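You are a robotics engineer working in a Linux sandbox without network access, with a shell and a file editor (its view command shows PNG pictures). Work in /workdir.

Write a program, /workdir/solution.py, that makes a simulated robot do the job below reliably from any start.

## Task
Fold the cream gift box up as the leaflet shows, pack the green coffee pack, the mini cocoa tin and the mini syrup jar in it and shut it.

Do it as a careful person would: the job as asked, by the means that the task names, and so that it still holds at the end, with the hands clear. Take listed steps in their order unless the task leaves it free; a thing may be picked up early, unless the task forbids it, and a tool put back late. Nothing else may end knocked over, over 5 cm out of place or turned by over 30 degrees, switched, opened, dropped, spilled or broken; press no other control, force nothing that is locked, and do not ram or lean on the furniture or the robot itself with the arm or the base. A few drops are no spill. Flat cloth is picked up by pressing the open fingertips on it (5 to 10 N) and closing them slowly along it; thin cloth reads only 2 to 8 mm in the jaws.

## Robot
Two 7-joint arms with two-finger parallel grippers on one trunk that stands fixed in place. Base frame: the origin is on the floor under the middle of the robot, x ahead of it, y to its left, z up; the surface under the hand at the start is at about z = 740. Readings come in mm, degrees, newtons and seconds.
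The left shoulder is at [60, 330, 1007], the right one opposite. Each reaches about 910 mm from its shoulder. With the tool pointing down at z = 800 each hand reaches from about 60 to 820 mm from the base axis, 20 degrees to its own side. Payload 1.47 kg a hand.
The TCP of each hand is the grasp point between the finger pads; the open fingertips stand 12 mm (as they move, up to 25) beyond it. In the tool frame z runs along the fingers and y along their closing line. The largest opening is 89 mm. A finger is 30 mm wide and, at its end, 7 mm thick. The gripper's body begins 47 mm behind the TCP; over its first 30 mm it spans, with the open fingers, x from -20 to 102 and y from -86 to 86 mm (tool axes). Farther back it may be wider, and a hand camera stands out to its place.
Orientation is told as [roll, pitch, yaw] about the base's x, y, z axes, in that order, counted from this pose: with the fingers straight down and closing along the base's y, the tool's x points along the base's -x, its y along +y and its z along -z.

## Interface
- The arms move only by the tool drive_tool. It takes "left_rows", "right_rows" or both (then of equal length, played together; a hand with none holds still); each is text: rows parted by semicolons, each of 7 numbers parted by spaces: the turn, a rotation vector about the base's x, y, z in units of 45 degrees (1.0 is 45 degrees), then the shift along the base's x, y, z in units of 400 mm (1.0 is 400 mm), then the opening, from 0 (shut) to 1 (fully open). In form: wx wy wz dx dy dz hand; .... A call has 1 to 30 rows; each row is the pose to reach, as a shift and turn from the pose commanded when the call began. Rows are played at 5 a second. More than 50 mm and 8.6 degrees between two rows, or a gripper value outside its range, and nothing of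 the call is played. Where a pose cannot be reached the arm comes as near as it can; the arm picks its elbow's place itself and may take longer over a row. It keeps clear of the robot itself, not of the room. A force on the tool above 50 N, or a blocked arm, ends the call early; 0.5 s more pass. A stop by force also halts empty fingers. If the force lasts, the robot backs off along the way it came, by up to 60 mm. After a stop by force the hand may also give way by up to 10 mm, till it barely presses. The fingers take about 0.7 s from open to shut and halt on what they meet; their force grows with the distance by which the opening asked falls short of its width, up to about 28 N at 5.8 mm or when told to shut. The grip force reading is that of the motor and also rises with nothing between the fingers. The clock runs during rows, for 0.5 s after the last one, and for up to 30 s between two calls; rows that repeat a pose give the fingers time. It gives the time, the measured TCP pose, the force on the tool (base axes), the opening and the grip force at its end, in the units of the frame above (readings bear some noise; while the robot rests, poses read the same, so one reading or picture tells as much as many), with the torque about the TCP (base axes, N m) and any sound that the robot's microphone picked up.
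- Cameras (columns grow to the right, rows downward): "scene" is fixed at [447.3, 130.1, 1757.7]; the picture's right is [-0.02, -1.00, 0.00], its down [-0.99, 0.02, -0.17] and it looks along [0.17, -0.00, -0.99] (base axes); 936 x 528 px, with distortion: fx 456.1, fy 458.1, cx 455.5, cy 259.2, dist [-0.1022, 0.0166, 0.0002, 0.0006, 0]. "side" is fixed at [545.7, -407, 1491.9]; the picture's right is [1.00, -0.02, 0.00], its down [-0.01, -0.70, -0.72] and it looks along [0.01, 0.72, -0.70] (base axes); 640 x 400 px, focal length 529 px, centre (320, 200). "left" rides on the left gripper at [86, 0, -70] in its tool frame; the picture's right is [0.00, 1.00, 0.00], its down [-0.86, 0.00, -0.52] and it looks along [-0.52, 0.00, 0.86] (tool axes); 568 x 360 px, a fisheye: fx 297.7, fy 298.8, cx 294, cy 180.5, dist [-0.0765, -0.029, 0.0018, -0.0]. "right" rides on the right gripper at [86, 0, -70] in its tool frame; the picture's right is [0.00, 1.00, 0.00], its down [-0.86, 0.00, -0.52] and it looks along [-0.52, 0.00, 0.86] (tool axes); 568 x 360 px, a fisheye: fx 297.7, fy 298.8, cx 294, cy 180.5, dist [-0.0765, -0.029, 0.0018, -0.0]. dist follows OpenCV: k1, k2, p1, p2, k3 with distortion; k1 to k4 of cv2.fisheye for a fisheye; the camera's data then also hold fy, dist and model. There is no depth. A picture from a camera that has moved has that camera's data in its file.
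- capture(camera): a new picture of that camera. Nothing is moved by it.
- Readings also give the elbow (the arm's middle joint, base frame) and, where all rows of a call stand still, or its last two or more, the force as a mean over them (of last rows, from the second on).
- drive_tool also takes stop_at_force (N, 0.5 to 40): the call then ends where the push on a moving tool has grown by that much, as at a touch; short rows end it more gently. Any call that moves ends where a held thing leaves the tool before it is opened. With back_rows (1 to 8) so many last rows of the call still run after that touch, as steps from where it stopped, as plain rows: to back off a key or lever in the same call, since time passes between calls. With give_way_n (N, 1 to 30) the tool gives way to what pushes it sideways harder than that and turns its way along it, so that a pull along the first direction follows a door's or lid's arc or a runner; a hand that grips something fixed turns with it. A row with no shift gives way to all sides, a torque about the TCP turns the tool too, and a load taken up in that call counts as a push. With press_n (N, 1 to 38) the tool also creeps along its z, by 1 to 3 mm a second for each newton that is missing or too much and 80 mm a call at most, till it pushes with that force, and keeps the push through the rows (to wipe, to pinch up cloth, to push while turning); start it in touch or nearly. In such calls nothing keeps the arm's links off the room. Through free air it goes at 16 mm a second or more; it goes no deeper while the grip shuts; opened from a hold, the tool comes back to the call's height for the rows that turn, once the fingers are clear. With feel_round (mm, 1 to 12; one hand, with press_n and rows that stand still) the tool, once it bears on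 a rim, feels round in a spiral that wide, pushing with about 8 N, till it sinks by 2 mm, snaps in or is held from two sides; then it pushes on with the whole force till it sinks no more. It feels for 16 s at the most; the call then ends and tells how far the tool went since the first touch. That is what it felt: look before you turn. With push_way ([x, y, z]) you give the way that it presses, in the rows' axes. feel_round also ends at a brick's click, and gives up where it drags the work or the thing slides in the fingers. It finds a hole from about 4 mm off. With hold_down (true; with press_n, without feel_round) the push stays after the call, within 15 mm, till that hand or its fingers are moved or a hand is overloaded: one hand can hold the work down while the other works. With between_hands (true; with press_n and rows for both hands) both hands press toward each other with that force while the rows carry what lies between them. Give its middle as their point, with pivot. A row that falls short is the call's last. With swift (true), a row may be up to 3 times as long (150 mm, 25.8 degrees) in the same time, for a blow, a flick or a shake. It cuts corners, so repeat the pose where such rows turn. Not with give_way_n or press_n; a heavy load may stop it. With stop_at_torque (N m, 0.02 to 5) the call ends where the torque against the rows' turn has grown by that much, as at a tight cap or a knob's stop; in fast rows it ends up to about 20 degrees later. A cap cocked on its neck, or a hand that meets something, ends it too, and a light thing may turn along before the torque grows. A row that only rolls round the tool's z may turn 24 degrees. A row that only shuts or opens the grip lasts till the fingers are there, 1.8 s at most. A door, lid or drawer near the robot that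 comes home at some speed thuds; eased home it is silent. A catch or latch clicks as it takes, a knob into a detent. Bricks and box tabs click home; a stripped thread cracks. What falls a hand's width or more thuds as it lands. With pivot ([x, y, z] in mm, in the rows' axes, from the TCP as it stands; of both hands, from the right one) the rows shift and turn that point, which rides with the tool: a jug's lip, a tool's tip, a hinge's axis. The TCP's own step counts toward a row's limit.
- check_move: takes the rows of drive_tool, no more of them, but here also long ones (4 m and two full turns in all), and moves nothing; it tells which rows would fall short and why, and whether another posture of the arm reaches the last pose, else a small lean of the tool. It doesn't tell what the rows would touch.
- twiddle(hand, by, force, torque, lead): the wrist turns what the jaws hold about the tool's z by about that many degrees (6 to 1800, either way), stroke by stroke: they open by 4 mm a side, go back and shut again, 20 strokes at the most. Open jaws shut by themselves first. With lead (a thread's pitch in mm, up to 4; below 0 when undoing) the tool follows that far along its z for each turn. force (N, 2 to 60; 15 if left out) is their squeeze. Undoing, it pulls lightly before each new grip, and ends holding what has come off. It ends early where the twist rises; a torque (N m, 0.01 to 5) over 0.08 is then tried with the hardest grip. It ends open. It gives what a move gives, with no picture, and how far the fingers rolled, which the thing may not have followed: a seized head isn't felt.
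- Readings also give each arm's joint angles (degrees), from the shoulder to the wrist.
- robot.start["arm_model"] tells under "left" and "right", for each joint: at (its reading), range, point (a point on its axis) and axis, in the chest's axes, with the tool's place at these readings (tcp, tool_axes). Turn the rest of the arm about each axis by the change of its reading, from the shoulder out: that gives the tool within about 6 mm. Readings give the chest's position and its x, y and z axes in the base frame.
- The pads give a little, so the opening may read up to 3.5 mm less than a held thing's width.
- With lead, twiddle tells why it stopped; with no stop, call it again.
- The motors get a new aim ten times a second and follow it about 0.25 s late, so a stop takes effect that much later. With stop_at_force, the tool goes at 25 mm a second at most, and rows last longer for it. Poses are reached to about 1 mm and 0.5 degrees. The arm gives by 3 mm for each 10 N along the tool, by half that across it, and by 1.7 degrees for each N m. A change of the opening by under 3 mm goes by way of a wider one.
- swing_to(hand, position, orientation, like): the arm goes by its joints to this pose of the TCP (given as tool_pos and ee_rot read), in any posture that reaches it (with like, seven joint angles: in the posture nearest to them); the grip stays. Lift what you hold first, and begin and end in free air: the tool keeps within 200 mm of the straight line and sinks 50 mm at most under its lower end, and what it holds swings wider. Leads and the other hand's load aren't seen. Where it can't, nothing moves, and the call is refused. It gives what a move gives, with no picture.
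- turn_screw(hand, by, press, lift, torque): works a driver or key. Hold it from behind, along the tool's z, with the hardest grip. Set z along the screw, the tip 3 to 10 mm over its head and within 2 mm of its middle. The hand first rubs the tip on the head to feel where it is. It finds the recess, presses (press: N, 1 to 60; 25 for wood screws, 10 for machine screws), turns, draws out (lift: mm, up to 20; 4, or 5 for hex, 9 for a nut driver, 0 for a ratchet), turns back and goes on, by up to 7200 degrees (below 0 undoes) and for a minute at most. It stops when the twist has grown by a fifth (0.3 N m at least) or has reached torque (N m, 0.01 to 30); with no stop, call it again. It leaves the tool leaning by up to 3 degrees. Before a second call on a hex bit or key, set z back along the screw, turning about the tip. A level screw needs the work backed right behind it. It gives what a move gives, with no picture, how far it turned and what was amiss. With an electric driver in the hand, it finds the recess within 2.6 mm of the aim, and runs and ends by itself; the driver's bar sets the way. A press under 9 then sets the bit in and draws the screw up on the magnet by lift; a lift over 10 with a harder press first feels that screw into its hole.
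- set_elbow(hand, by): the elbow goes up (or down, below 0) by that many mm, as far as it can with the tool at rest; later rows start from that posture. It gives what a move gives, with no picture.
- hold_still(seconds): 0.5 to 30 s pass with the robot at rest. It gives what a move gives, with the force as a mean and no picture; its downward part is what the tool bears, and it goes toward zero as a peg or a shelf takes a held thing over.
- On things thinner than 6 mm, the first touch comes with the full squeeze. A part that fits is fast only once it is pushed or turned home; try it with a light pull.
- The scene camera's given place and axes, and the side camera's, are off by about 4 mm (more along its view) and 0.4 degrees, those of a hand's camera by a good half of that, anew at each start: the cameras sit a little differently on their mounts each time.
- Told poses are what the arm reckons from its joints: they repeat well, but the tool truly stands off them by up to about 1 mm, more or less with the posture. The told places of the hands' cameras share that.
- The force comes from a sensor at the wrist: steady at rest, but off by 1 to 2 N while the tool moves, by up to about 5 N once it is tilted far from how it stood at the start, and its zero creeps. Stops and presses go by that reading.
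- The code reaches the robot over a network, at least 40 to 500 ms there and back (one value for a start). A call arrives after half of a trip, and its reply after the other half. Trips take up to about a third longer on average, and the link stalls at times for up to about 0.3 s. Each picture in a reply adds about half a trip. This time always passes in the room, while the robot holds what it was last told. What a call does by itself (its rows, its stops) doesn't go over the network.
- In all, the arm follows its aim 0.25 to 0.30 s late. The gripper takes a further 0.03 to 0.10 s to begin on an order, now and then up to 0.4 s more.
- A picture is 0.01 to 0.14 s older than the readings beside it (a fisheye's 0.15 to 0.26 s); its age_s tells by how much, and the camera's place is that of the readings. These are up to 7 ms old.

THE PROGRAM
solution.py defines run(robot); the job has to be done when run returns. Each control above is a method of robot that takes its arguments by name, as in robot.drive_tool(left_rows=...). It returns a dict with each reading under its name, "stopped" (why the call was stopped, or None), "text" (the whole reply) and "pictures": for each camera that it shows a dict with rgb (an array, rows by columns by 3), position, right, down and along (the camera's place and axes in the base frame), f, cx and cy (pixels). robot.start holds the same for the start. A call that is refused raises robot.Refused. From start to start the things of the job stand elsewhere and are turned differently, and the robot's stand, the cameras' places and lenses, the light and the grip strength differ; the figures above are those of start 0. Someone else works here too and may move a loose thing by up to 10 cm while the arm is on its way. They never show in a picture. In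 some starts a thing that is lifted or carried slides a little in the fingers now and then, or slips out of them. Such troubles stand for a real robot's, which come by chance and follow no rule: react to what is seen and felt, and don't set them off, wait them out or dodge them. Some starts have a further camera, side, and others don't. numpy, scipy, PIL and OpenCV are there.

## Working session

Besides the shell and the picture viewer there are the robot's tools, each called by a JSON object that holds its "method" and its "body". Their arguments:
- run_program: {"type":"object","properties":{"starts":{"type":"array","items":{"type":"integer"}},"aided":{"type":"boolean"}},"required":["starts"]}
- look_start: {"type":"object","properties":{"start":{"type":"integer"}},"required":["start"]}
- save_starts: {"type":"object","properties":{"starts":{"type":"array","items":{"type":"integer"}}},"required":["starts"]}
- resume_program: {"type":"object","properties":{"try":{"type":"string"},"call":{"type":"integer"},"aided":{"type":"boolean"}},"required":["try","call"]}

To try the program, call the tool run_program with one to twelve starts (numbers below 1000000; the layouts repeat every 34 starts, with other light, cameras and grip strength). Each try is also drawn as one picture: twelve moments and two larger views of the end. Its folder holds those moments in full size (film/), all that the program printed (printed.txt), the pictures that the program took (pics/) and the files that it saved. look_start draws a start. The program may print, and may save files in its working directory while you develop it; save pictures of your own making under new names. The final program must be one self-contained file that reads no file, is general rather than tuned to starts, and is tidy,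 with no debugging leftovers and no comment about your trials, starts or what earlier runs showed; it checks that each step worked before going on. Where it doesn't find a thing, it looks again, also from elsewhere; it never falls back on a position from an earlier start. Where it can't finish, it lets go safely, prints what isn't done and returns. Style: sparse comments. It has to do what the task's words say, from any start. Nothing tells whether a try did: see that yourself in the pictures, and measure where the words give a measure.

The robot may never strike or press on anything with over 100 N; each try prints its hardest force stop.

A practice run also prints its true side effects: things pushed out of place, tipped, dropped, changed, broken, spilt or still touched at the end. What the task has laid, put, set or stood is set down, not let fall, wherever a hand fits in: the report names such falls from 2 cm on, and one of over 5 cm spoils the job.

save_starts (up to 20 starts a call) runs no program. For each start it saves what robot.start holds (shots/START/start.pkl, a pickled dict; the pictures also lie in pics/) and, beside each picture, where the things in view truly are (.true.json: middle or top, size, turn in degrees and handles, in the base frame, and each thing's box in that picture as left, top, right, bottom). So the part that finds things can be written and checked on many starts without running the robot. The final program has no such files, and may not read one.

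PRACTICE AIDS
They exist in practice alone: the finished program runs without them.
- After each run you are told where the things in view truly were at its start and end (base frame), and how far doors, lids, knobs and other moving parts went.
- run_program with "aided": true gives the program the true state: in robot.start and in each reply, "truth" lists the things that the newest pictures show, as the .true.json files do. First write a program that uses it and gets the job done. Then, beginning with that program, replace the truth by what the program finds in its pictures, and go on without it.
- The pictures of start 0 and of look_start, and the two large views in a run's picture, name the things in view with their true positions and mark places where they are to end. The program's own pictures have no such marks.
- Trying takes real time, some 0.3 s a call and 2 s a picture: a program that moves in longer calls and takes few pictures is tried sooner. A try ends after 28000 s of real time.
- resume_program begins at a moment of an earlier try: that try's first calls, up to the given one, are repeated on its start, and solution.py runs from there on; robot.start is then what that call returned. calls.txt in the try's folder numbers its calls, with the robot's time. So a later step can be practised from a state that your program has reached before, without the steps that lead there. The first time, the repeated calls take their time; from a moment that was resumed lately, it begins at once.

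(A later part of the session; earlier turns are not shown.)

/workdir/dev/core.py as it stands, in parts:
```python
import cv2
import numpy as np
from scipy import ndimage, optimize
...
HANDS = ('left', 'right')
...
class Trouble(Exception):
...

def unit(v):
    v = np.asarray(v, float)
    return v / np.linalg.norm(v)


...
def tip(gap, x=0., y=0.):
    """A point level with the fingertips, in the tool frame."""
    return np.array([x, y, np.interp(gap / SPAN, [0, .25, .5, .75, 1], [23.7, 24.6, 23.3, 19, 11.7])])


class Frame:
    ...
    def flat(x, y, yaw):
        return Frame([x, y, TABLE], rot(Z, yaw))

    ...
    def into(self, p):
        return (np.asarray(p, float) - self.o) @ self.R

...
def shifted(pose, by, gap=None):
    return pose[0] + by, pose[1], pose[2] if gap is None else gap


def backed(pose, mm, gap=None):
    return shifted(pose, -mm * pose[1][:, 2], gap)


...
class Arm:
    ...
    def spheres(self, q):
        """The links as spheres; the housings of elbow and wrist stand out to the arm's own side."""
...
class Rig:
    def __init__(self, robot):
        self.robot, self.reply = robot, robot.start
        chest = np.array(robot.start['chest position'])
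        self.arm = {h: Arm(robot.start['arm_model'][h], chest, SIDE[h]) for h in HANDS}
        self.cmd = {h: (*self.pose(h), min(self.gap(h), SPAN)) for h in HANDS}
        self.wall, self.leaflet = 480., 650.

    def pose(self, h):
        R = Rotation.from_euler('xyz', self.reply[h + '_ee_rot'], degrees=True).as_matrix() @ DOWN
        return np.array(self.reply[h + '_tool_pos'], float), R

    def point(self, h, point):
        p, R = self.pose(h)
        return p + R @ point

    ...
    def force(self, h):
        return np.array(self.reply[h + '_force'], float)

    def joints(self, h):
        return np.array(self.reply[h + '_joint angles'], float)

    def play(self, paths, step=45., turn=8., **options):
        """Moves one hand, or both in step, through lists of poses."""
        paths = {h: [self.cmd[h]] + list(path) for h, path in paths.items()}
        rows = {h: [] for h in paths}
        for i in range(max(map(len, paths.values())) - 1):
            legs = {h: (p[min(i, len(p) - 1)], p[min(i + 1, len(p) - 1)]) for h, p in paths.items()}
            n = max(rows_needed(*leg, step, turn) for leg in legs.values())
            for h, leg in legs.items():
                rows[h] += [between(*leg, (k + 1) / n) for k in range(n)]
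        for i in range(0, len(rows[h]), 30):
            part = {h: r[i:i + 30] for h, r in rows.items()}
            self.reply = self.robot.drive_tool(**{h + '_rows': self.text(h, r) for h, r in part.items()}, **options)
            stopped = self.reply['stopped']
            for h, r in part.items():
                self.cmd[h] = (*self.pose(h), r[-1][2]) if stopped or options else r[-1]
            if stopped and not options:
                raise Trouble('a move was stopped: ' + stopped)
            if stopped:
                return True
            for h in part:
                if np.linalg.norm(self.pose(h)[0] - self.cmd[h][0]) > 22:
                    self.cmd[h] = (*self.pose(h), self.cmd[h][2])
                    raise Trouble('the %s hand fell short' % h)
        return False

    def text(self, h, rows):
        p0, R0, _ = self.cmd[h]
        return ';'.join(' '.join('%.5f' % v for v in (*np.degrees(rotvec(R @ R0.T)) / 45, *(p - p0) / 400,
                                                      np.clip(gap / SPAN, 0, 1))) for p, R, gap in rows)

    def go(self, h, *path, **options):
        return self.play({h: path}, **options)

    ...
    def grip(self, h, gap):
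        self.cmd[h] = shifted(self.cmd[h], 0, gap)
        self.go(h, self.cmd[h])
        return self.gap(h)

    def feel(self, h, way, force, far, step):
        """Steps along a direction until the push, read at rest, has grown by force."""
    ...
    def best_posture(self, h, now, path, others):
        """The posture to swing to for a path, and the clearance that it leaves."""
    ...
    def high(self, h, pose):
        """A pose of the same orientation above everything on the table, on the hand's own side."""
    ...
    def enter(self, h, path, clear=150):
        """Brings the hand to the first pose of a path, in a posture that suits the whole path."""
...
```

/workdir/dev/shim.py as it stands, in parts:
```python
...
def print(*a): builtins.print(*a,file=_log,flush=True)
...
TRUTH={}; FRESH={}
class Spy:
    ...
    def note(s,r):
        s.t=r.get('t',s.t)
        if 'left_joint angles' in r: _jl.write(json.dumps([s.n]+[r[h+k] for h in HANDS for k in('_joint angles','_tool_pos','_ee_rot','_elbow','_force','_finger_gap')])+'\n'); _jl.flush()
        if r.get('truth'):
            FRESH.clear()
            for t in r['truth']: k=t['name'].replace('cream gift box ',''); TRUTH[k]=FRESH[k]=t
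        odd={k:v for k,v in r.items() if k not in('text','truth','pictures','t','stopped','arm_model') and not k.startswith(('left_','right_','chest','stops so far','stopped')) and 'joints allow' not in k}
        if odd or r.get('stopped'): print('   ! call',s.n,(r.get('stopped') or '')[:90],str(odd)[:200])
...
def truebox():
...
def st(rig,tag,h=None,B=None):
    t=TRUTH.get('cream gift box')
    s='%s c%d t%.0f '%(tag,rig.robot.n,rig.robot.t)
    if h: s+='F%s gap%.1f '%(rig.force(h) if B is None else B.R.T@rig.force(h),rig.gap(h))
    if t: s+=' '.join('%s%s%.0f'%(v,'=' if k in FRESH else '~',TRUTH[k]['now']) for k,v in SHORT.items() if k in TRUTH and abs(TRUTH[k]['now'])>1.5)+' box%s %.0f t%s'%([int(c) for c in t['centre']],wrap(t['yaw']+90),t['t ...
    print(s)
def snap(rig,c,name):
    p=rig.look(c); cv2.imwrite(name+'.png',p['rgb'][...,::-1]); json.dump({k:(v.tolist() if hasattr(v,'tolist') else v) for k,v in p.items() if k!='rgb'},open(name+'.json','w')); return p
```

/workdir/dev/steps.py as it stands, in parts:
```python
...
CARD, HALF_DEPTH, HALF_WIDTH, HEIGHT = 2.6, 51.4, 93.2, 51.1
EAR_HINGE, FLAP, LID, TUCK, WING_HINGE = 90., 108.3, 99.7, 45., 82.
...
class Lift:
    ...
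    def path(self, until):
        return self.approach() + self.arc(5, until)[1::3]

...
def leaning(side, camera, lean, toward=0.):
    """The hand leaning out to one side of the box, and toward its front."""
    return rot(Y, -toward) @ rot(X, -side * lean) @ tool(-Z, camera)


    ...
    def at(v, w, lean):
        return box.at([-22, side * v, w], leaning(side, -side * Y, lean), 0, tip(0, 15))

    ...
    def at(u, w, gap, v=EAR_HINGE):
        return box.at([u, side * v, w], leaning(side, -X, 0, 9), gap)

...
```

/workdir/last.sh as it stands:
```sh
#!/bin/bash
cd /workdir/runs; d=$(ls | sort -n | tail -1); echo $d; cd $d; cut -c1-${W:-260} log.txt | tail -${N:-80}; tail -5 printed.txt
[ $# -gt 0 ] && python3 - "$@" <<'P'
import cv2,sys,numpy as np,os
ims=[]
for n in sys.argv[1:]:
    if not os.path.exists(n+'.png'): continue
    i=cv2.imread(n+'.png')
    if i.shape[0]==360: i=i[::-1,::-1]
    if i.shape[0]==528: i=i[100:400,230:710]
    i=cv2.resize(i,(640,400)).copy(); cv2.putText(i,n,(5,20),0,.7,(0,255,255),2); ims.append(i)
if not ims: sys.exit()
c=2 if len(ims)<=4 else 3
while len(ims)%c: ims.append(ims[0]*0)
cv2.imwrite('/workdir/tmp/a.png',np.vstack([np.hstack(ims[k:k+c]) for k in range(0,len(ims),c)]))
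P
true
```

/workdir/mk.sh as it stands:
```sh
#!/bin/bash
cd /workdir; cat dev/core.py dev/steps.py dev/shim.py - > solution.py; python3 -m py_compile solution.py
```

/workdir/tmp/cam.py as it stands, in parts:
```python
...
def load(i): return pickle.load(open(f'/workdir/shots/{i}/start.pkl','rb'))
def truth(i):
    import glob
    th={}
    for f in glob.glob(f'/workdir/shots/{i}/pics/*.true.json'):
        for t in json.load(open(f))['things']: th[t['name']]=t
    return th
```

View /workdir/tmp/a.png

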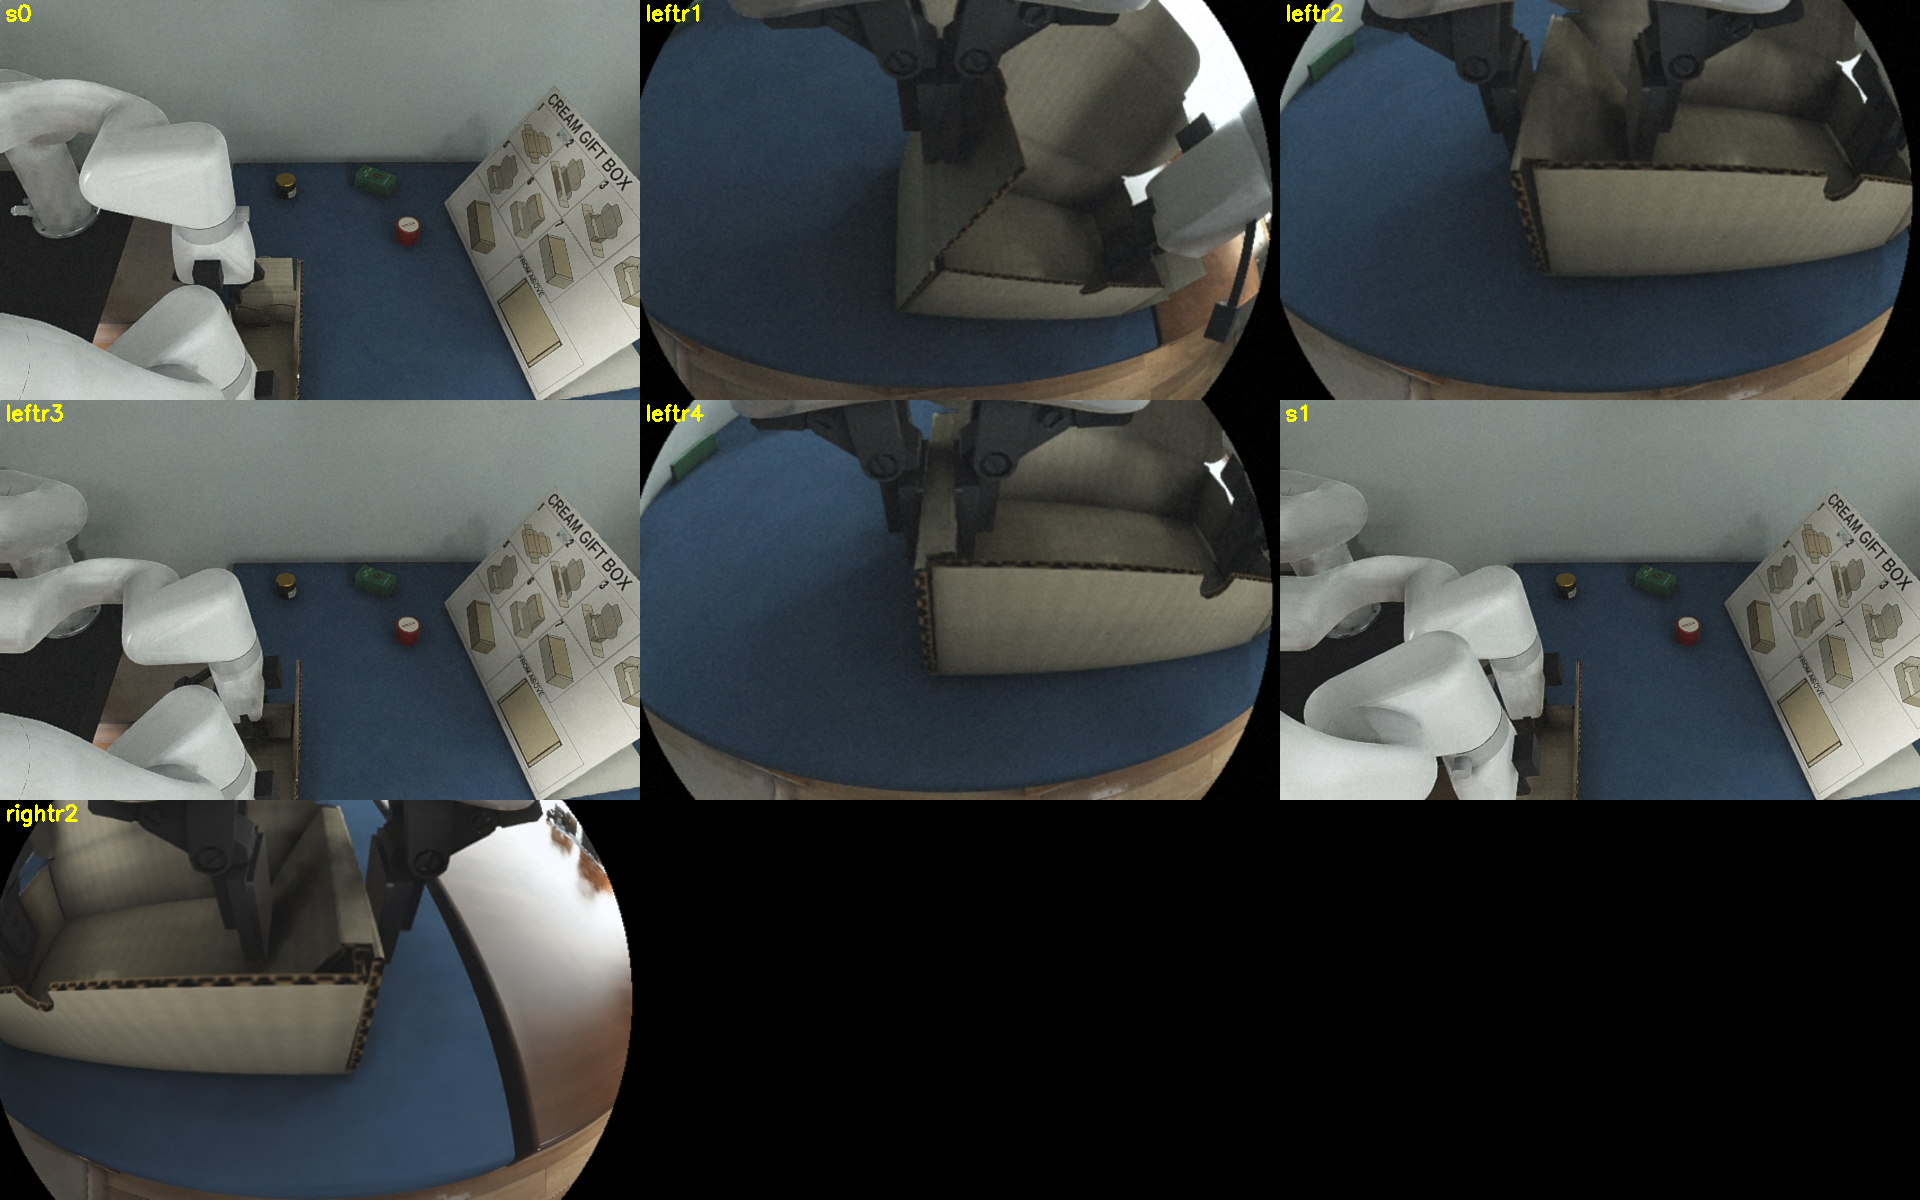

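```bash
cd /workdir
python3 - <<'E'
s=open('dev/core.py').read()
old=s[s.index("        for i in range(0, len(rows[h]), 30):"):s.index("    def text(self")]
new='''        for i in range(0, len(rows[h]), 30):
            part = {h: r[i:i + 30] for h, r in rows.items()}
            self.reply = self.robot.drive_tool(**{h + '_rows': self.text(h, r) for h, r in part.items()})
            self.clicks += 'click' in str(self.reply.get('heard'))
            stopped = self.reply['stopped']
            short = any(np.linalg.norm(self.pose(h)[0] - r[-1][0]) > 22 for h, r in part.items())
            for h, r in part.items():
                self.cmd[h] = (*self.pose(h), r[-1][2]) if stopped or short else r[-1]
            if stopped and 'left the tool' in stopped:
                if self.laden:
                    raise Slip('the load slipped out of the fingers')
                # Card that gives way in the jaws reads like a lost load.
                done = i + int((re.findall(r'row (\\d+)', stopped) or [len(part[h])])[0])
                return self.play({h: r[max(done - 2, 0):] for h, r in rows.items()}, step, turn)
            if stopped or short:
                raise Trouble('a move was stopped: ' + (stopped or 'the hand fell short'))

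'''
s=s.replace(old,new).replace("def play(self, paths, step=45., turn=8., **options):","def play(self, paths, step=45., turn=8.):")
s=s.replace("import cv2\n","import re\n\nimport cv2\n",1)
s=s.replace("def unit(v):","class Slip(Trouble):\n    pass\n\n\ndef unit(v):",1)
s=s.replace("        self.wall, self.leaflet = 480., 650.\n","        self.wall, self.leaflet = 480., 650.\n        self.clicks, self.laden = 0, False\n")
open('dev/core.py','w').write(s)
s=open('dev/shim.py').read()
s=s.replace("'t','stopped','arm_model')","'t','stopped','arm_model','taken')")
open('dev/shim.py','w').write(s)
E
grep -n "" runs/033_start0/calls.txt | sed -n '186,195p'
python3 - <<'E'
import json,numpy as np
for i in range(34):
    t=json.load(open(f'/workdir/shots/{i}/pics/000_scene.true.json'))
    if i==0: print(type(t), (t[1] if isinstance(t,list) else {k:str(v)[:600] for k,v in t.items()}))
    break
E
cat tmp/cam.py | head -60; cat tmp/lay.py | head -60
```

```text
186:186 265.8 s drive_tool
187:187 265.9 s capture
188:188 266.0 s capture
189:189 267.3 s drive_tool
190:190 268.5 s drive_tool
191:191 270.5 s drive_tool
<class 'dict'> {'time_s': '0.0', 'things': "[{'name': 'cream gift box', 'centre': [500.0, 100.0, 741.0], 'size': [186.0, 103.0, 3.0], 'yaw': -89.0, 'tilt': 0, 'foot_top_z': [740.0, 743.0], 'box': [423, 286, 507, 337]}, {'name': 'green coffee pack', 'centre': [675.0, 408.0, 756.0], 'size': [42.0, 75.0, 32.0], 'yaw': -120.0, 'tilt': 0, 'foot_top_z': [740.0, 772.0], 'box': [311, 214, 346, 253]}, {'name': 'cream gift box inside', 'top': [504.0, 100.0, 743.0], 'size': [142.0, 76.0], 'yaw': -89.0}, {'name': 'mini cocoa tin', 'centre': [722.0, 264.0, 758.0], 'size': [44.0, 44.0, 37.0], 'yaw': 23.0, 'tilt': 0, 'foot_top_z': [740.0, 777.0], 'box"}
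import numpy as np, cv2, json, pickle
def project(p, P):
    P=np.asarray(P,float); d=P-np.asarray(p['position'],float)
    x=d@np.asarray(p['right']); y=d@np.asarray(p['down']); z=d@np.asarray(p['along'])
    fx=p['f']; fy=p.get('fy',fx); k=p.get('dist'); m=p.get('model')
    if m=='fisheye':
        r=np.hypot(x,y)+1e-9; th=np.arctan2(r,z); t2=th*th
        td=th*(1+t2*(k[0]+t2*(k[1]+t2*(k[2]+t2*k[3]))))
        a,b=x/r*td,y/r*td
    else:
        a,b=x/z,y/z
        if k is not None:
            r2=a*a+b*b; g=1+r2*(k[0]+r2*(k[1]+r2*k[4]))
            a,b=a*g+2*k[2]*a*b+k[3]*(r2+2*a*a), b*g+k[2]*(r2+2*b*b)+2*k[3]*a*b
    return np.stack([fx*a+p['cx'],fy*b+p['cy']],-1)
def ortho(p,x0,x1,y0,y1,z,res=1.0):
    X,Y=np.meshgrid(np.arange(x1,x0,-res),np.arange(y1,y0,-res),indexing='ij')
    uv=project(p,np.stack([X,Y,np.full_like(X,z)],-1)).astype(np.float32)
    return cv2.remap(p['rgb'],uv[...,0],uv[...,1],cv2.INTER_CUBIC)
def load(i): return pickle.load(open(f'/workdir/shots/{i}/start.pkl','rb'))
def truth(i):
    import glob
    th={}
    for f in glob.glob(f'/workdir/shots/{i}/pics/*.true.json'):
        for t in json.load(open(f))['things']: th[t['name']]=t
    return th
import sys; sys.path.insert(0,'/workdir/tmp')
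from cam import *
ims=[]
for i in range(34):
    s=load(i); p=s['pictures']['scene']; t=truth(i)
    o=ortho(p,150,1150,-350,750,740,2.).astype(np.float32)
    r,g,b=cv2.GaussianBlur(o,(0,0),1).transpose(2,0,1)
    m=((b-r)/(b+r+10)>.17).astype(np.uint8); m=cv2.morphologyEx(m,cv2.MORPH_OPEN,np.ones((5,5)))
    n,l,st,_=cv2.connectedComponentsWithStats(m); keep=[k for k in range(1,n) if st[k,4]>1500]
    P=np.argwhere(np.isin(l,keep)); W=np.c_[1150-2*P[:,0],750-2*P[:,1]].astype(np.float32)
    (cx,cy),(w,h),a=cv2.minAreaRect(W); bx=cv2.boxPoints(((cx,cy),(w,h),a)); a=(a+45)%90-45
    fr=bx[np.argsort(bx[:,0])[:2]]; fr=fr[np.argsort(fr[:,1])]
    R=np.array([[np.cos(np.radians(a)),np.sin(np.radians(a))],[-np.sin(np.radians(a)),np.cos(np.radians(a))]])
    rel=lambda k:(R@(np.array(t[k]['centre'][:2])-fr[0])).round().astype(int).tolist() if k in t else None
    print(i,'FR',fr[0].round(),'a %.1f'%a,'size',round(w),round(h),'box',rel('cream gift box'),round((t['cream gift box']['yaw']+90+180)%360-180) if 'cream gift box' in t else None,[rel(k) for k in('green coffee pack','mini cocoa tin','mini syrup jar')])
    im=np.clip(o*(110/np.median(o.max(2))),0,255).astype(np.uint8)[::2,::2].copy(); cv2.putText(im,str(i),(3,18),0,.6,(255,255,0),2); ims.append(im)
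ims+=[ims[0]*0]
cv2.imwrite('/workdir/tmp/a.png',np.vstack([np.hstack(ims[k:k+7]) for k in range(0,35,7)])[...,::-1])
```

```bash
cd /workdir; python3 - <<'E'
import sys; sys.path.insert(0,'tmp')
from cam import *
for i in range(34):
    t=truth(i)
    f=lambda k:(t[k]['centre'][:2]+[round(t[k]['yaw'])], t[k]['size']) if k in t else (None,None)
    b=f('cream gift box')
    print(i,*[np.array(f(k)[0],int).tolist() if k in t else None for k in('cream gift box','green coffee pack','mini cocoa tin','mini syrup jar')],*([f(k)[1] for k in('cream gift box','green coffee pack','mini cocoa tin','mini syrup jar')] if i<4 else []), 'side' in load(i)['pictures'])
E
python3 tmp/lay.py
```

```text
0 [500, 100, -89] [675, 408, -120] [722, 264, 23] [490, 388, 74] [186.0, 103.0, 3.0] [42.0, 75.0, 32.0] [44.0, 44.0, 37.0] [40.0, 40.0, 40.0] True
1 [570, 143, -116] [759, 431, 97] [601, 444, -62] [676, 416, 114] [186.0, 103.0, 3.0] [42.0, 75.0, 32.0] [44.0, 44.0, 37.0] [40.0, 40.0, 40.0] True
2 [682, 93, 100] [768, 401, -52] [674, 330, 148] [594, 329, 14] [186.0, 103.0, 3.0] [42.0, 75.0, 32.0] [44.0, 44.0, 37.0] [40.0, 40.0, 40.0] True
3 [607, 103, -160] [677, 304, 112] [769, 353, 75] [502, 467, -133] [186.0, 103.0, 3.0] [42.0, 75.0, 32.0] [44.0, 44.0, 37.0] [40.0, 40.0, 40.0] True
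4 [466, 243, -81] [565, 427, 144] [595, 542, 55] [480, 497, -165] True
5 [494, -12, -148] [422, 346, -147] [347, 435, 59] [350, 246, -25] True
6 [467, 122, 93] [413, 376, -87] [433, 497, 89] [545, 472, 110] True
7 [573, 47, -52] [767, 472, 118] [585, 355, 16] [544, 501, 52] True
8 [552, 104, -81] [606, 448, 88] [523, 353, -46] [669, 302, 159] True
9 [592, 122, -61] [820, 325, -173] [670, 469, 106] [556, 424, 48] True
10 [538, 111, -101] [530, 480, -97] [765, 465, -54] [472, 405, 14] True
11 [490, 14, 142] [601, 379, 5] [376, 337, -2] [477, 388, 118] True
12 [653, 137, 75] [706, 441, -105] [465, 423, -19] [430, 334, -180] True
13 [594, 99, 115] [654, 330, -50] [713, 419, -176] [550, 344, -11] True
14 [550, 213, -123] [682, 420, -156] [493, 412, -156] [499, 493, 125] True
15 [579, 92, -86] [585, 417, 99] [487, 328, 180] [650, 288, -99] True
16 [517, 154, -72] [702, 373, 104] [512, 516, -168] [414, 390, 118] True
17 [502, 100, -84] [743, 273, -160] [524, 349, -66] [644, 319, -5] True
18 [376, 193, -69] [614, 387, 28] [432, 447, 6] [657, 233, -80] True
19 [580, 211, -98] [652, 534, -42] [545, 525, -31] [538, 446, 15] True
20 [489, 233, -70] [724, 505, -91] [449, 559, -128] [541, 556, -9] True
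21 [601, 145, 28] [780, 438, -94] [660, 414, 177] [725, 319, 59] True
22 [419, 63, -89] [573, 323, 172] [405, 369, 152] [489, 377, -24] True
23 [515, 46, -99] [745, 361, -112] [596, 288, 69] [566, 378, 48] True
24 [402, 100, -94] [612, 364, 35] [494, 324, -133] [493, 399, 158] True
25 [472, 62, -86] [530, 395, 152] [626, 255, -124] [419, 287, -25] True
26 [480, 58, -67] [677, 351, 99] [626, 425, 114] [541, 392, 39] True
27 [516, 137, -85] [639, 342, 77] [556, 439, -43] [475, 391, 164] True
28 [604, 92, -122] [812, 324, -80] [580, 429, -119] [726, 373, 131] True
29 [615, 163, -125] [698, 511, -179] [535, 524, -42] [640, 394, 110] True
30 [513, 142, -94] [565, 435, 156] [701, 529, -76] [433, 445, 11] True
31 [402, 175, -91] [547, 383, -176] [481, 501, 40] [470, 404, 119] True
32 [581, 76, -67] [465, 355, 172] [740, 475, 20] [667, 381, -17] True
33 [498, 186, -111] [671, 327, 98] [624, 494, 156] [764, 429, -93] True
0 FR [ 375. -156.] a -0.7 size 640 715 box [122, 258] 1 [[293, 568], [342, 424], [109, 546]]
1 FR [ 428. -120.] a 0.0 size 710 652 box [142, 263] -26 [[331, 551], [173, 564], [248, 536]]
2 FR [ 432. -172.] a 0.0 size 658 712 box [250, 265] -170 [[336, 573], [242, 502], [162, 501]]
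3 FR [ 414. -110.] a 0.0 size 658 720 box [193, 213] -70 [[263, 414], [355, 463], [88, 577]]
4 FR [324. -76.] a 0.0 size 660 718 box [142, 319] 9 [[241, 503], [271, 618], [156, 573]]
5 FR [ 271. -169.] a -0.4 size 655 717 box [222, 159] -58 [[147, 516], [72, 605], [76, 416]]
6 FR [ 224. -106.] a 0.0 size 654 712 box [243, 228] -177 [[189, 482], [209, 603], [321, 578]]
7 FR [ 429. -114.] a -0.4 size 660 717 box [142, 162] 38 [[333, 588], [152, 470], [110, 616]]
8 FR [ 366. -112.] a 0.0 size 658 712 box [186, 216] 9 [[240, 560], [157, 465], [303, 414]]
9 FR [441. 154.] a -5.1 size 411 454 box [153, -18] 29 [[362, 204], [200, 334], [90, 279]]
10 FR [ 372. -116.] a 0.2 size 682 657 box [167, 227] -11 [[160, 596], [395, 580], [102, 521]]
11 FR [ 318. -168.] a 0.0 size 662 720 box [172, 182] -128 [[283, 547], [58, 505], [159, 556]]
12 FR [ 370. -116.] a 0.0 size 650 706 box [283, 253] 165 [[336, 557], [95, 539], [60, 450]]
13 FR [ 422. -178.] a 0.0 size 712 656 box [172, 277] -155 [[232, 508], [291, 597], [128, 522]]
14 FR [372. -62.] a 0.0 size 652 710 box [178, 275] -33 [[310, 482], [121, 474], [127, 555]]
15 FR [ 422. -164.] a -0.4 size 655 712 box [155, 257] 4 [[159, 582], [62, 493], [225, 454]]
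16 FR [378. -70.] a 0.0 size 644 710 box [139, 224] 18 [[324, 443], [134, 586], [36, 460]]
17 FR [ 429. -164.] a 0.3 size 709 653 box [75, 263] 6 [[317, 435], [98, 512], [218, 481]]
18 FR [ 274. -182.] a 0.0 size 666 720 box [102, 375] 21 [[340, 569], [158, 629], [383, 415]]
19 FR [422. -76.] a 0.0 size 714 656 box [158, 287] -8 [[230, 610], [123, 601], [116, 522]]
20 FR [375. -18.] a 0.2 size 713 656 box [114, 251] 20 [[350, 522], [75, 577], [167, 574]]
21 FR [ 413. -124.] a -0.4 size 661 715 box [186, 270] 118 [[363, 564], [243, 539], [309, 445]]
22 FR [ 266. -173.] a -0.8 size 660 724 box [150, 238] 1 [[301, 500], [132, 543], [216, 553]]
23 FR [ 372. -162.] a 0.0 size 718 660 box [143, 208] -9 [[373, 523], [224, 450], [194, 540]]
24 FR [324. 247.] a 7.3 size 592 172 box [58, -156] -4 [[300, 79], [178, 55], [187, 129]]
25 FR [ 370. -168.] a 0.0 size 652 712 box [102, 230] 4 [[160, 563], [256, 423], [49, 455]]
26 FR [ 376. -188.] a 0.0 size 718 662 box [104, 246] 23 [[301, 539], [250, 613], [165, 580]]
27 FR [ 367. -122.] a -0.4 size 647 709 box [147, 260] 5 [[269, 466], [185, 562], [104, 514]]
28 FR [ 472. -120.] a 0.0 size 662 678 box [132, 212] -32 [[340, 444], [108, 549], [254, 493]]
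29 FR [416. -62.] a 0.0 size 718 660 box [199, 225] -35 [[282, 573], [119, 586], [224, 456]]
30 FR [324. -60.] a 0.0 size 712 590 box [189, 202] -4 [[241, 495], [377, 589], [109, 505]]
31 FR [ 212. -118.] a 0.0 size 722 658 box [190, 293] -1 [[335, 501], [269, 619], [258, 522]]
32 FR [ 420. -116.] a 0.0 size 664 730 box [161, 192] 23 [[45, 471], [320, 591], [247, 497]]
33 FR [ 372. -106.] a 0.0 size 652 714 box [126, 292] -21 [[299, 433], [252, 600], [392, 535]]
```

View /workdir/tmp/a.png

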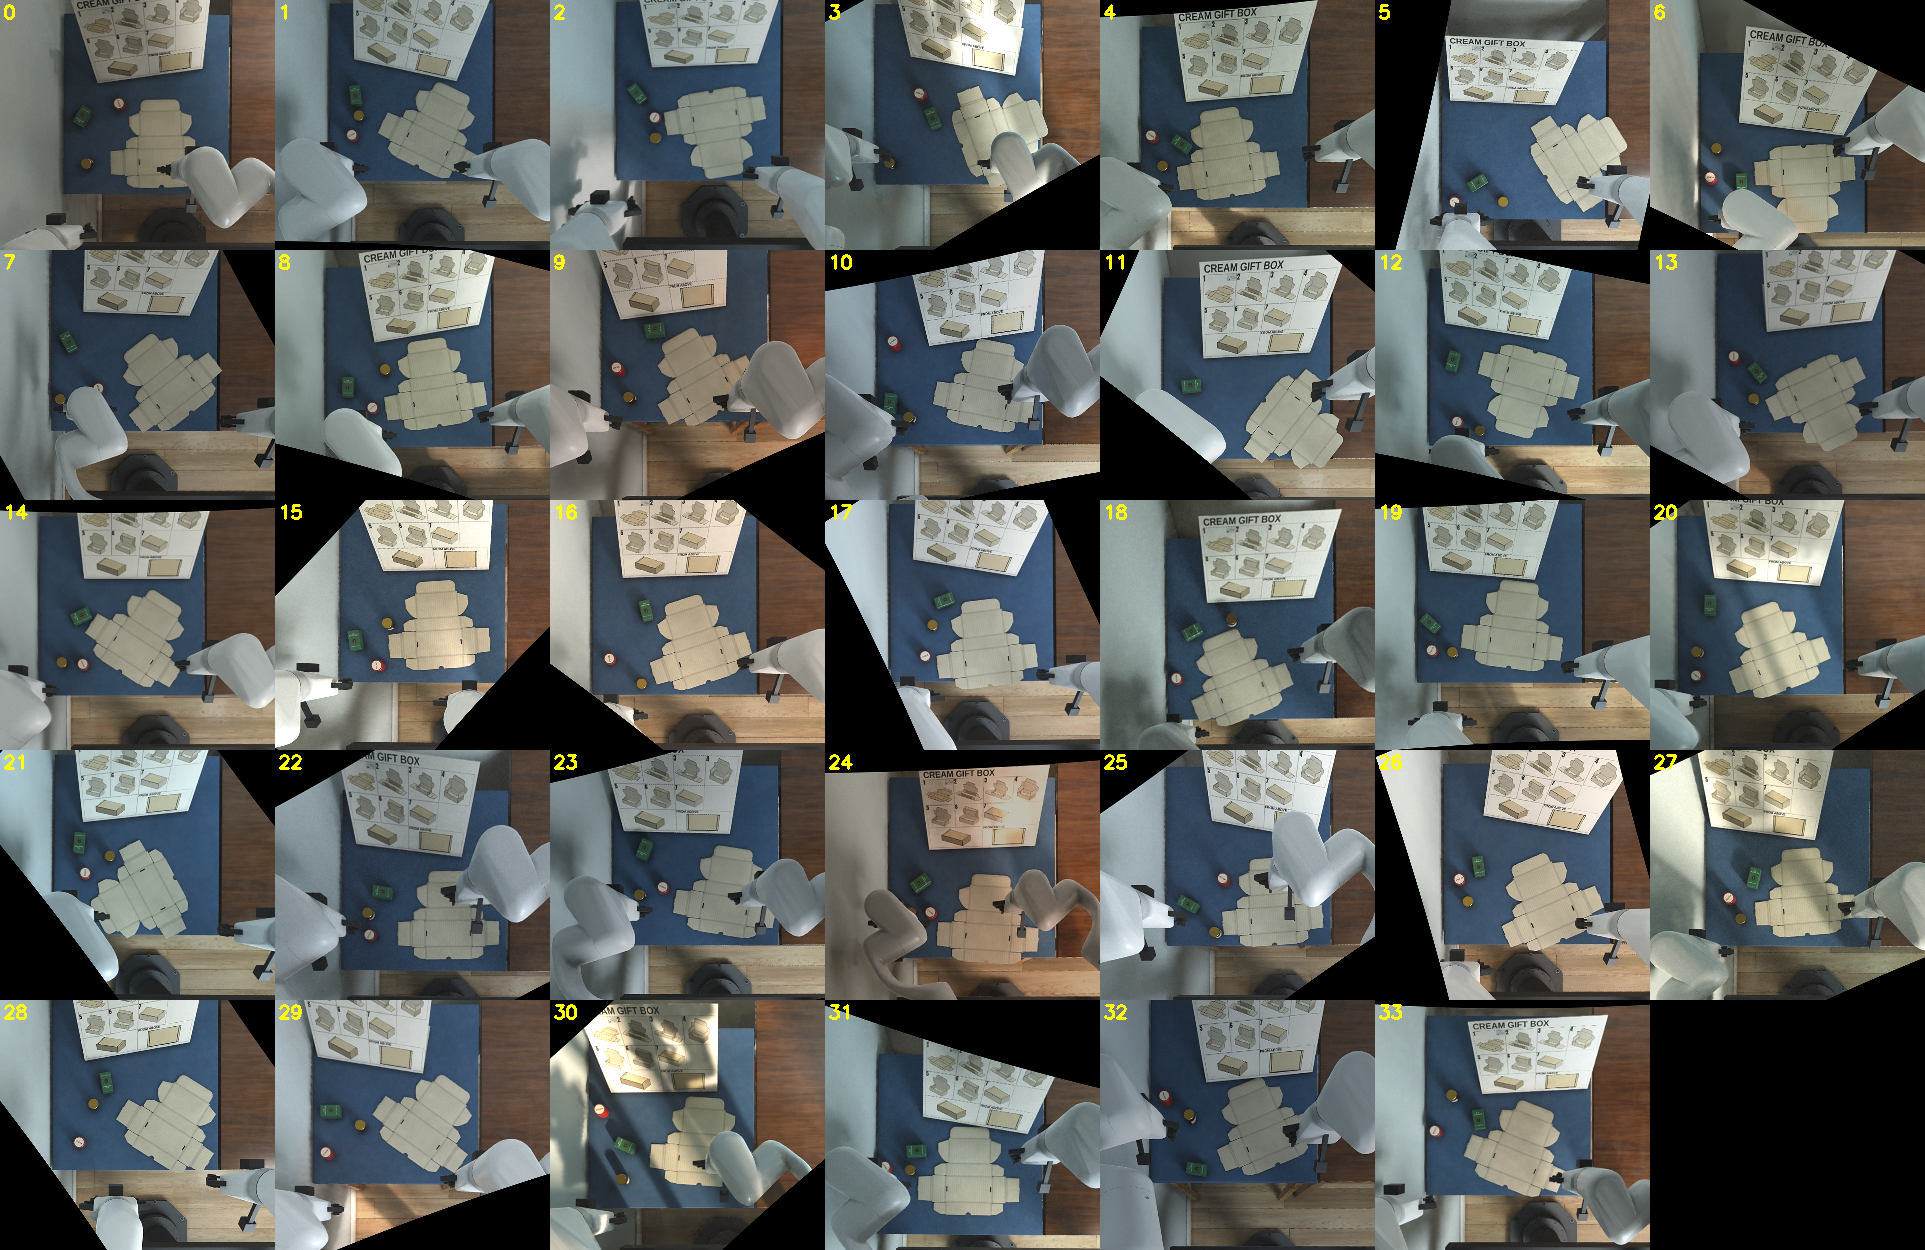

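```bash
cd /workdir; ./mk.sh <<'E'
def run(robot):
    rig=Rig(Spy(robot)); rig.wall,rig.leaflet=499,800
    B=Frame.flat(463,-17,0)
    rig.cmd['left']=shifted(rig.cmd['left'],0,0)
    side=-1;h='right'
    def astride(gap,side=-1,w=18):
        return B.at([-4, side * (EAR_HINGE - .25 * max(gap - 10, 0)), w], leaning(side, -X, 0, 8), gap)
    rig.cmd[h]=astride(20)
    rig.go(h,astride(10),astride(0),step=4); st(rig,'shut',h)
    rig.grip(h,0); st(rig,'shut',h)
    for k in range(4):
        rig.play({g:[shifted(rig.cmd[g],-3.5*Z)] for g in HANDS},step=3); st(rig,'drag %s'%rig.force('left'),h)
    rig.play({g:[shifted(rig.cmd[g],9*Z)] for g in HANDS},step=3); st(rig,'relax',h)
    for h in HANDS:
        rig.grip(h,24); rig.go(h,backed(rig.cmd[h],90))
    snap(rig,'side','s2'); snap(rig,'left','s3'); snap(rig,'right','s4'); st(rig,'free','left')
    rig.go('right',rig.high('right',rig.cmd['right']))
    h='left'
    for name,slot,w,top in(('green coffee pack',(4,47),42,32),('mini cocoa tin',(21,-8),44,37),('mini syrup jar',(-15,-47),40,40)):
        snap(rig,'scene','p0'); t=TRUTH[name]; B=truebox()
        R=leaning(1,-X,0,16)
        best=None
        for yaw in ([t['yaw']+90,t['yaw']-90] if 'coffee' in name else range(-180,180,45)):
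            F=Frame.flat(*t['centre'][:2],yaw)
            g=F.at([0,0,top-14],R,w+20)
            others=rig.arm['right'].spheres(rig.joints('right'))
            put=B.at([*slot,CARD+top-14],R,w+20)
            path=[rig.high(h,g),shifted(g,70*Z),g,shifted(g,90*Z),shifted(put,90*Z),put]
            c,q=rig.best_posture(h,rig.joints(h),path,others)
            print(name,round(yaw),round(c))
            if best is None or c>best[0]: best=c,g,put,path
        c,g,put,path=best
        rig.enter(h,path[1:],clear=150)
        rig.go(h,g,step=25); print('grip',rig.grip(h,0))
        rest=rig.force(h)
        rig.go(h,shifted(g,100*Z,0),step=25); print('weight',rig.force(h)-rest)
        snap(rig,h,'h'+name.split()[-1])
        rig.go(h,shifted(put,100*Z,0),shifted(put,5*Z,0),step=30)
        print('feel',rig.feel(h,-Z,2,12,1.5),B.into(rig.point(h,tip(w))))
        rig.grip(h,w+6)
        rig.go(h,backed(rig.cmd[h],100),step=25)
        snap(rig,h,'p'+name.split()[-1]); st(rig,'put',h); print(B.into(TRUTH[name]['centre']))
    rig.go(h,rig.high(h,rig.cmd[h]))
    snap(rig,'scene','p0')
E
```

```text
(no output)
```

{"method": "resume_program", "body": {"try": "033_start0", "call": 190, "aided": true}}

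```text
start 0: the program crashed; ended at 324 s after 33 calls; force stops 0; side effects: none; picture: runs/034_start0/film.png
truly, at the start (base frame, mm): cream gift box middle [500.0, 100.0, 741.0], turned -89.0 degrees; green coffee pack middle [675.0, 408.0, 756.0], turned -120.0 degrees; cream gift box inside top [504.0, 100.0, 743.0], turned -89.0 degrees; mini cocoa tin middle [722.0, 264.0, 758.0], turned 23.0 degrees; mini syrup jar middle [490.0, 388.0, 760.0], turned 74.0 degrees; cream gift box right front ear middle [428.0, -14.0, 741.0], turned to -0.0 degrees (shut 90.0, open 0.0); cream gift box right outer wall middle [503.0, -19.0, 741.0], turned to -0.0 degrees (shut 90.0, open 0.0); cream gift box front wall middle [424.0, 98.0, 741.0], turned to 0.0 degrees (shut 90.0, open 0.0); cream gift box right wall top middle [504.0, -48.0, 741.0], turned to -0.0 degrees (shut 90.0, open 0.0); cream gift box right inner wall middle [505.0, -76.0, 741.0], turned to 0.0 degrees (shut 90.0, open 0.0); cream gift box right back ear middle [579.0, -10.0, 741.0], turned to 0.0 degrees (shut 90.0, open 0.0); cream gift box back wall middle [577.0, 102.0, 741.0], turned to -0.0 degrees (shut 90.0, open 0.0); cream gift box left front ear middle [422.0, 210.0, 741.0], turned to -0.0 degrees (shut 90.0, open 0.0); cream gift box left outer wall middle [497.0, 219.0, 741.0], turned to -0.0 degrees (shut 90.0, open 0.0); cream gift box right lid wing middle [656.0, 3.0, 741.0], turned to 0.0 degrees (shut 90.0, open 0.0); cream gift box lid middle [653.0, 104.0, 741.0], turned to -0.0 degrees (shut 90.0, open 0.0)
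truly, at the end (base frame, mm): cream gift box middle [410.0, -181.0, 813.0], turned -53.0 degrees; green coffee pack middle [470.0, 30.0, 756.0], turned 90.0 degrees; cream gift box inside top [411.0, -181.0, 808.0], turned -53.0 degrees; mini cocoa tin middle [722.0, 264.0, 758.0], turned 23.0 degrees; mini syrup jar middle [490.0, 388.0, 760.0], turned 74.0 degrees; cream gift box front wall middle [443.0, -157.0, 857.0], turned to 82.5 degrees (shut 90.0, open 0.0); cream gift box left front ear middle [385.0, -88.0, 835.0], turned to 89.5 degrees (shut 90.0, open 0.0); cream gift box left wall top middle [396.0, -80.0, 797.0], turned to 81.4 degrees (shut 90.0, open 0.0); cream gift box left outer wall middle [374.0, -92.0, 805.0], turned to 89.4 degrees (shut 90.0, open 0.0); cream gift box left inner wall middle [380.0, -97.0, 804.0], turned to 97.7 degrees (shut 90.0, open 0.0); cream gift box left lid wing middle [416.0, -52.0, 742.0], turned to 1.0 degrees (shut 90.0, open 0.0); cream gift box left back ear middle [369.0, -100.0, 773.0], turned to 89.7 degrees (shut 90.0, open 0.0); cream gift box tuck flap middle [533.0, -91.0, 742.0], turned to 0.6 degrees (shut 90.0, open 0.0); cream gift box right outer wall middle [486.0, -242.0, 805.0], turned to 89.5 degrees (shut 90.0, open 0.0); cream gift box lid middle [475.0, -134.0, 741.0], turned to 25.5 degrees (shut 90.0, open 0.0); cream gift box back wall middle [417.0, -177.0, 752.0], turned to 82.1 degrees (shut 90.0, open 0.0)
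truly, parts that move: cream gift box right front ear turns from 90 (shut) to 0 (open) degrees: -0 at the start, -0 to 92.1 on the way, 89.4 at the end; cream gift box right outer wall turns from 90 (shut) to 0 (open) degrees: -0 at the start, -0 to 90.5 on the way, 89.5 at the end; cream gift box front wall turns from 90 (shut) to 0 (open) degrees: 0 at the start, 0 to 91.7 on the way, 82.5 at the end; cream gift box right wall top turns from 90 (shut) to 0 (open) degrees: -0 at the start, -0 to 88.5 on the way, 78.4 at the end; cream gift box right inner wall turns from 90 (shut) to 0 (open) degrees: 0 at the start, 0 to 109 on the way, 100.6 at the end; cream gift box right back ear turns from 90 (shut) to 0 (open) degrees: 0 at the start, 0 to 92 on the way, 89.4 at the end; cream gift box back wall turns from 90 (shut) to 0 (open) degrees: -0 at the start, -0 to 86.3 on the way, 82.1 at the end; cream gift box left front ear turns from 90 (shut) to 0 (open) degrees: -0 at the start, -0 to 90 on the way, 89.5 at the end
Traceback (most recent call last):
  File "solution.py", line 674, in run
    rig.enter(h,path[1:],clear=150)
    ~~~~~~~~~^^^^^^^^^^^^^^^^^^^^^^
  File "solution.py", line 337, in enter
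    raise Trouble('the %s arm has no room for its next move' % h)
<run_path>.Trouble: the left arm has no room for its next move
```

```bash
cd /workdir; ./last.sh s2 s3 s4 hpack ppack htin ptin pjar p0
```

```text
034_start0
shut c1 t280 F[-1.3 -1.5  1.8] gap9.6 Lfe=89 Lbe=89 Lo=90 Lt=80 Li=100 Rfe=90 Rbe=90 Ro=90 Rt=71 Ri=109 box[463, -16, 741] 0 t0
shut c2 t281 F[-1.  -1.4  2.6] gap9.6 Lfe=89 Lbe=89 Lo=90 Lt=80 Li=100 Rfe=90 Rbe=90 Ro=90 Rt=71 Ri=109 box[463, -16, 741] 0 t0
drag [-2.2  1.5  8.8] c3 t282 F[-3.7 -3.8 10.3] gap9.6 Lfe=89 Lbe=89 Lo=90 Lt=80 Li=100 Rfe=90 Rbe=90 Ro=90 Rt=71 Ri=109 box[463, -16, 741] 0 t0
drag [-5.1  2.2 15.9] c4 t284 F[-5.9 -4.6 15.7] gap9.6 Lfe=90 Lbe=90 Lo=90 Lt=80 Li=100 Rfe=90 Rbe=90 Ro=90 Rt=77 Ri=103 box[463, -16, 741] 0 t0
drag [-1.8  2.  17.2] c5 t285 F[-8.7 -6.8 23.2] gap9.6 Lfe=90 Lbe=90 Lo=90 Lt=81 Li=100 Rfe=90 Rbe=90 Ro=90 Rt=77 Ri=103 box[463, -16, 741] 0 t0
drag [-5.7  2.8 25. ] c6 t286 F[-9.  -8.5 30. ] gap9.6 Lfe=90 Lbe=90 Lo=90 Lt=81 Li=100 Rfe=90 Rbe=90 Ro=90 Rt=78 Ri=102 box[463, -16, 741] 0 t0
relax c7 t288 F[-1.6 -2.9  8.3] gap9.6 Lfe=90 Lbe=90 Lo=90 Lt=81 Li=100 Rfe=90 Rbe=90 Ro=90 Rt=79 Ri=101 box[463, -16, 741] 0 t0
free c14 t292 F[ 0.3  0.  -0.4] gap24.4 Lfe=89 Lbe~89 Lo=89 Lt=81 Li=98 Rfe=89 Rbe=89 Ro=90 Rt=78 Ri=101 box[463, -16, 741] 0 t0
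green coffee pack -30 -2
green coffee pack -210 50
   swing left [-71. -42.  60. 130.  23.  86. -56.] [-67. -38.  58. 130.  20.  85. -52.] 301.1
   enter left 48
grip 41.2
weight [-1.2 -0.1 -1.9]
feel 4.3 [ 5.3 47.3 16. ]
put c32 t324 F[ 0.8  0.1 -0.2] gap48.4 F=82 B~85 lid~26 Lfe=90 Lbe=90 Lo=89 Lt=81 Li=98 Rfe=89 Rbe~89 Ro=90 Rt~78 Ri=101 box[410, -181, 813] 37 t108
[ 6.8 45.5 16. ]
mini cocoa tin -180 -500
mini cocoa tin -135 -235
mini cocoa tin -90 -202
mini cocoa tin -45 -204
mini cocoa tin 0 -65
mini cocoa tin 45 -61
mini cocoa tin 90 -58
mini cocoa tin 135 -500
   enter left -58
    rig.enter(h,path[1:],clear=150)
    ~~~~~~~~~^^^^^^^^^^^^^^^^^^^^^^
  File "solution.py", line 337, in enter
    raise Trouble('the %s arm has no room for its next move' % h)
<run_path>.Trouble: the left arm has no room for its next move
```

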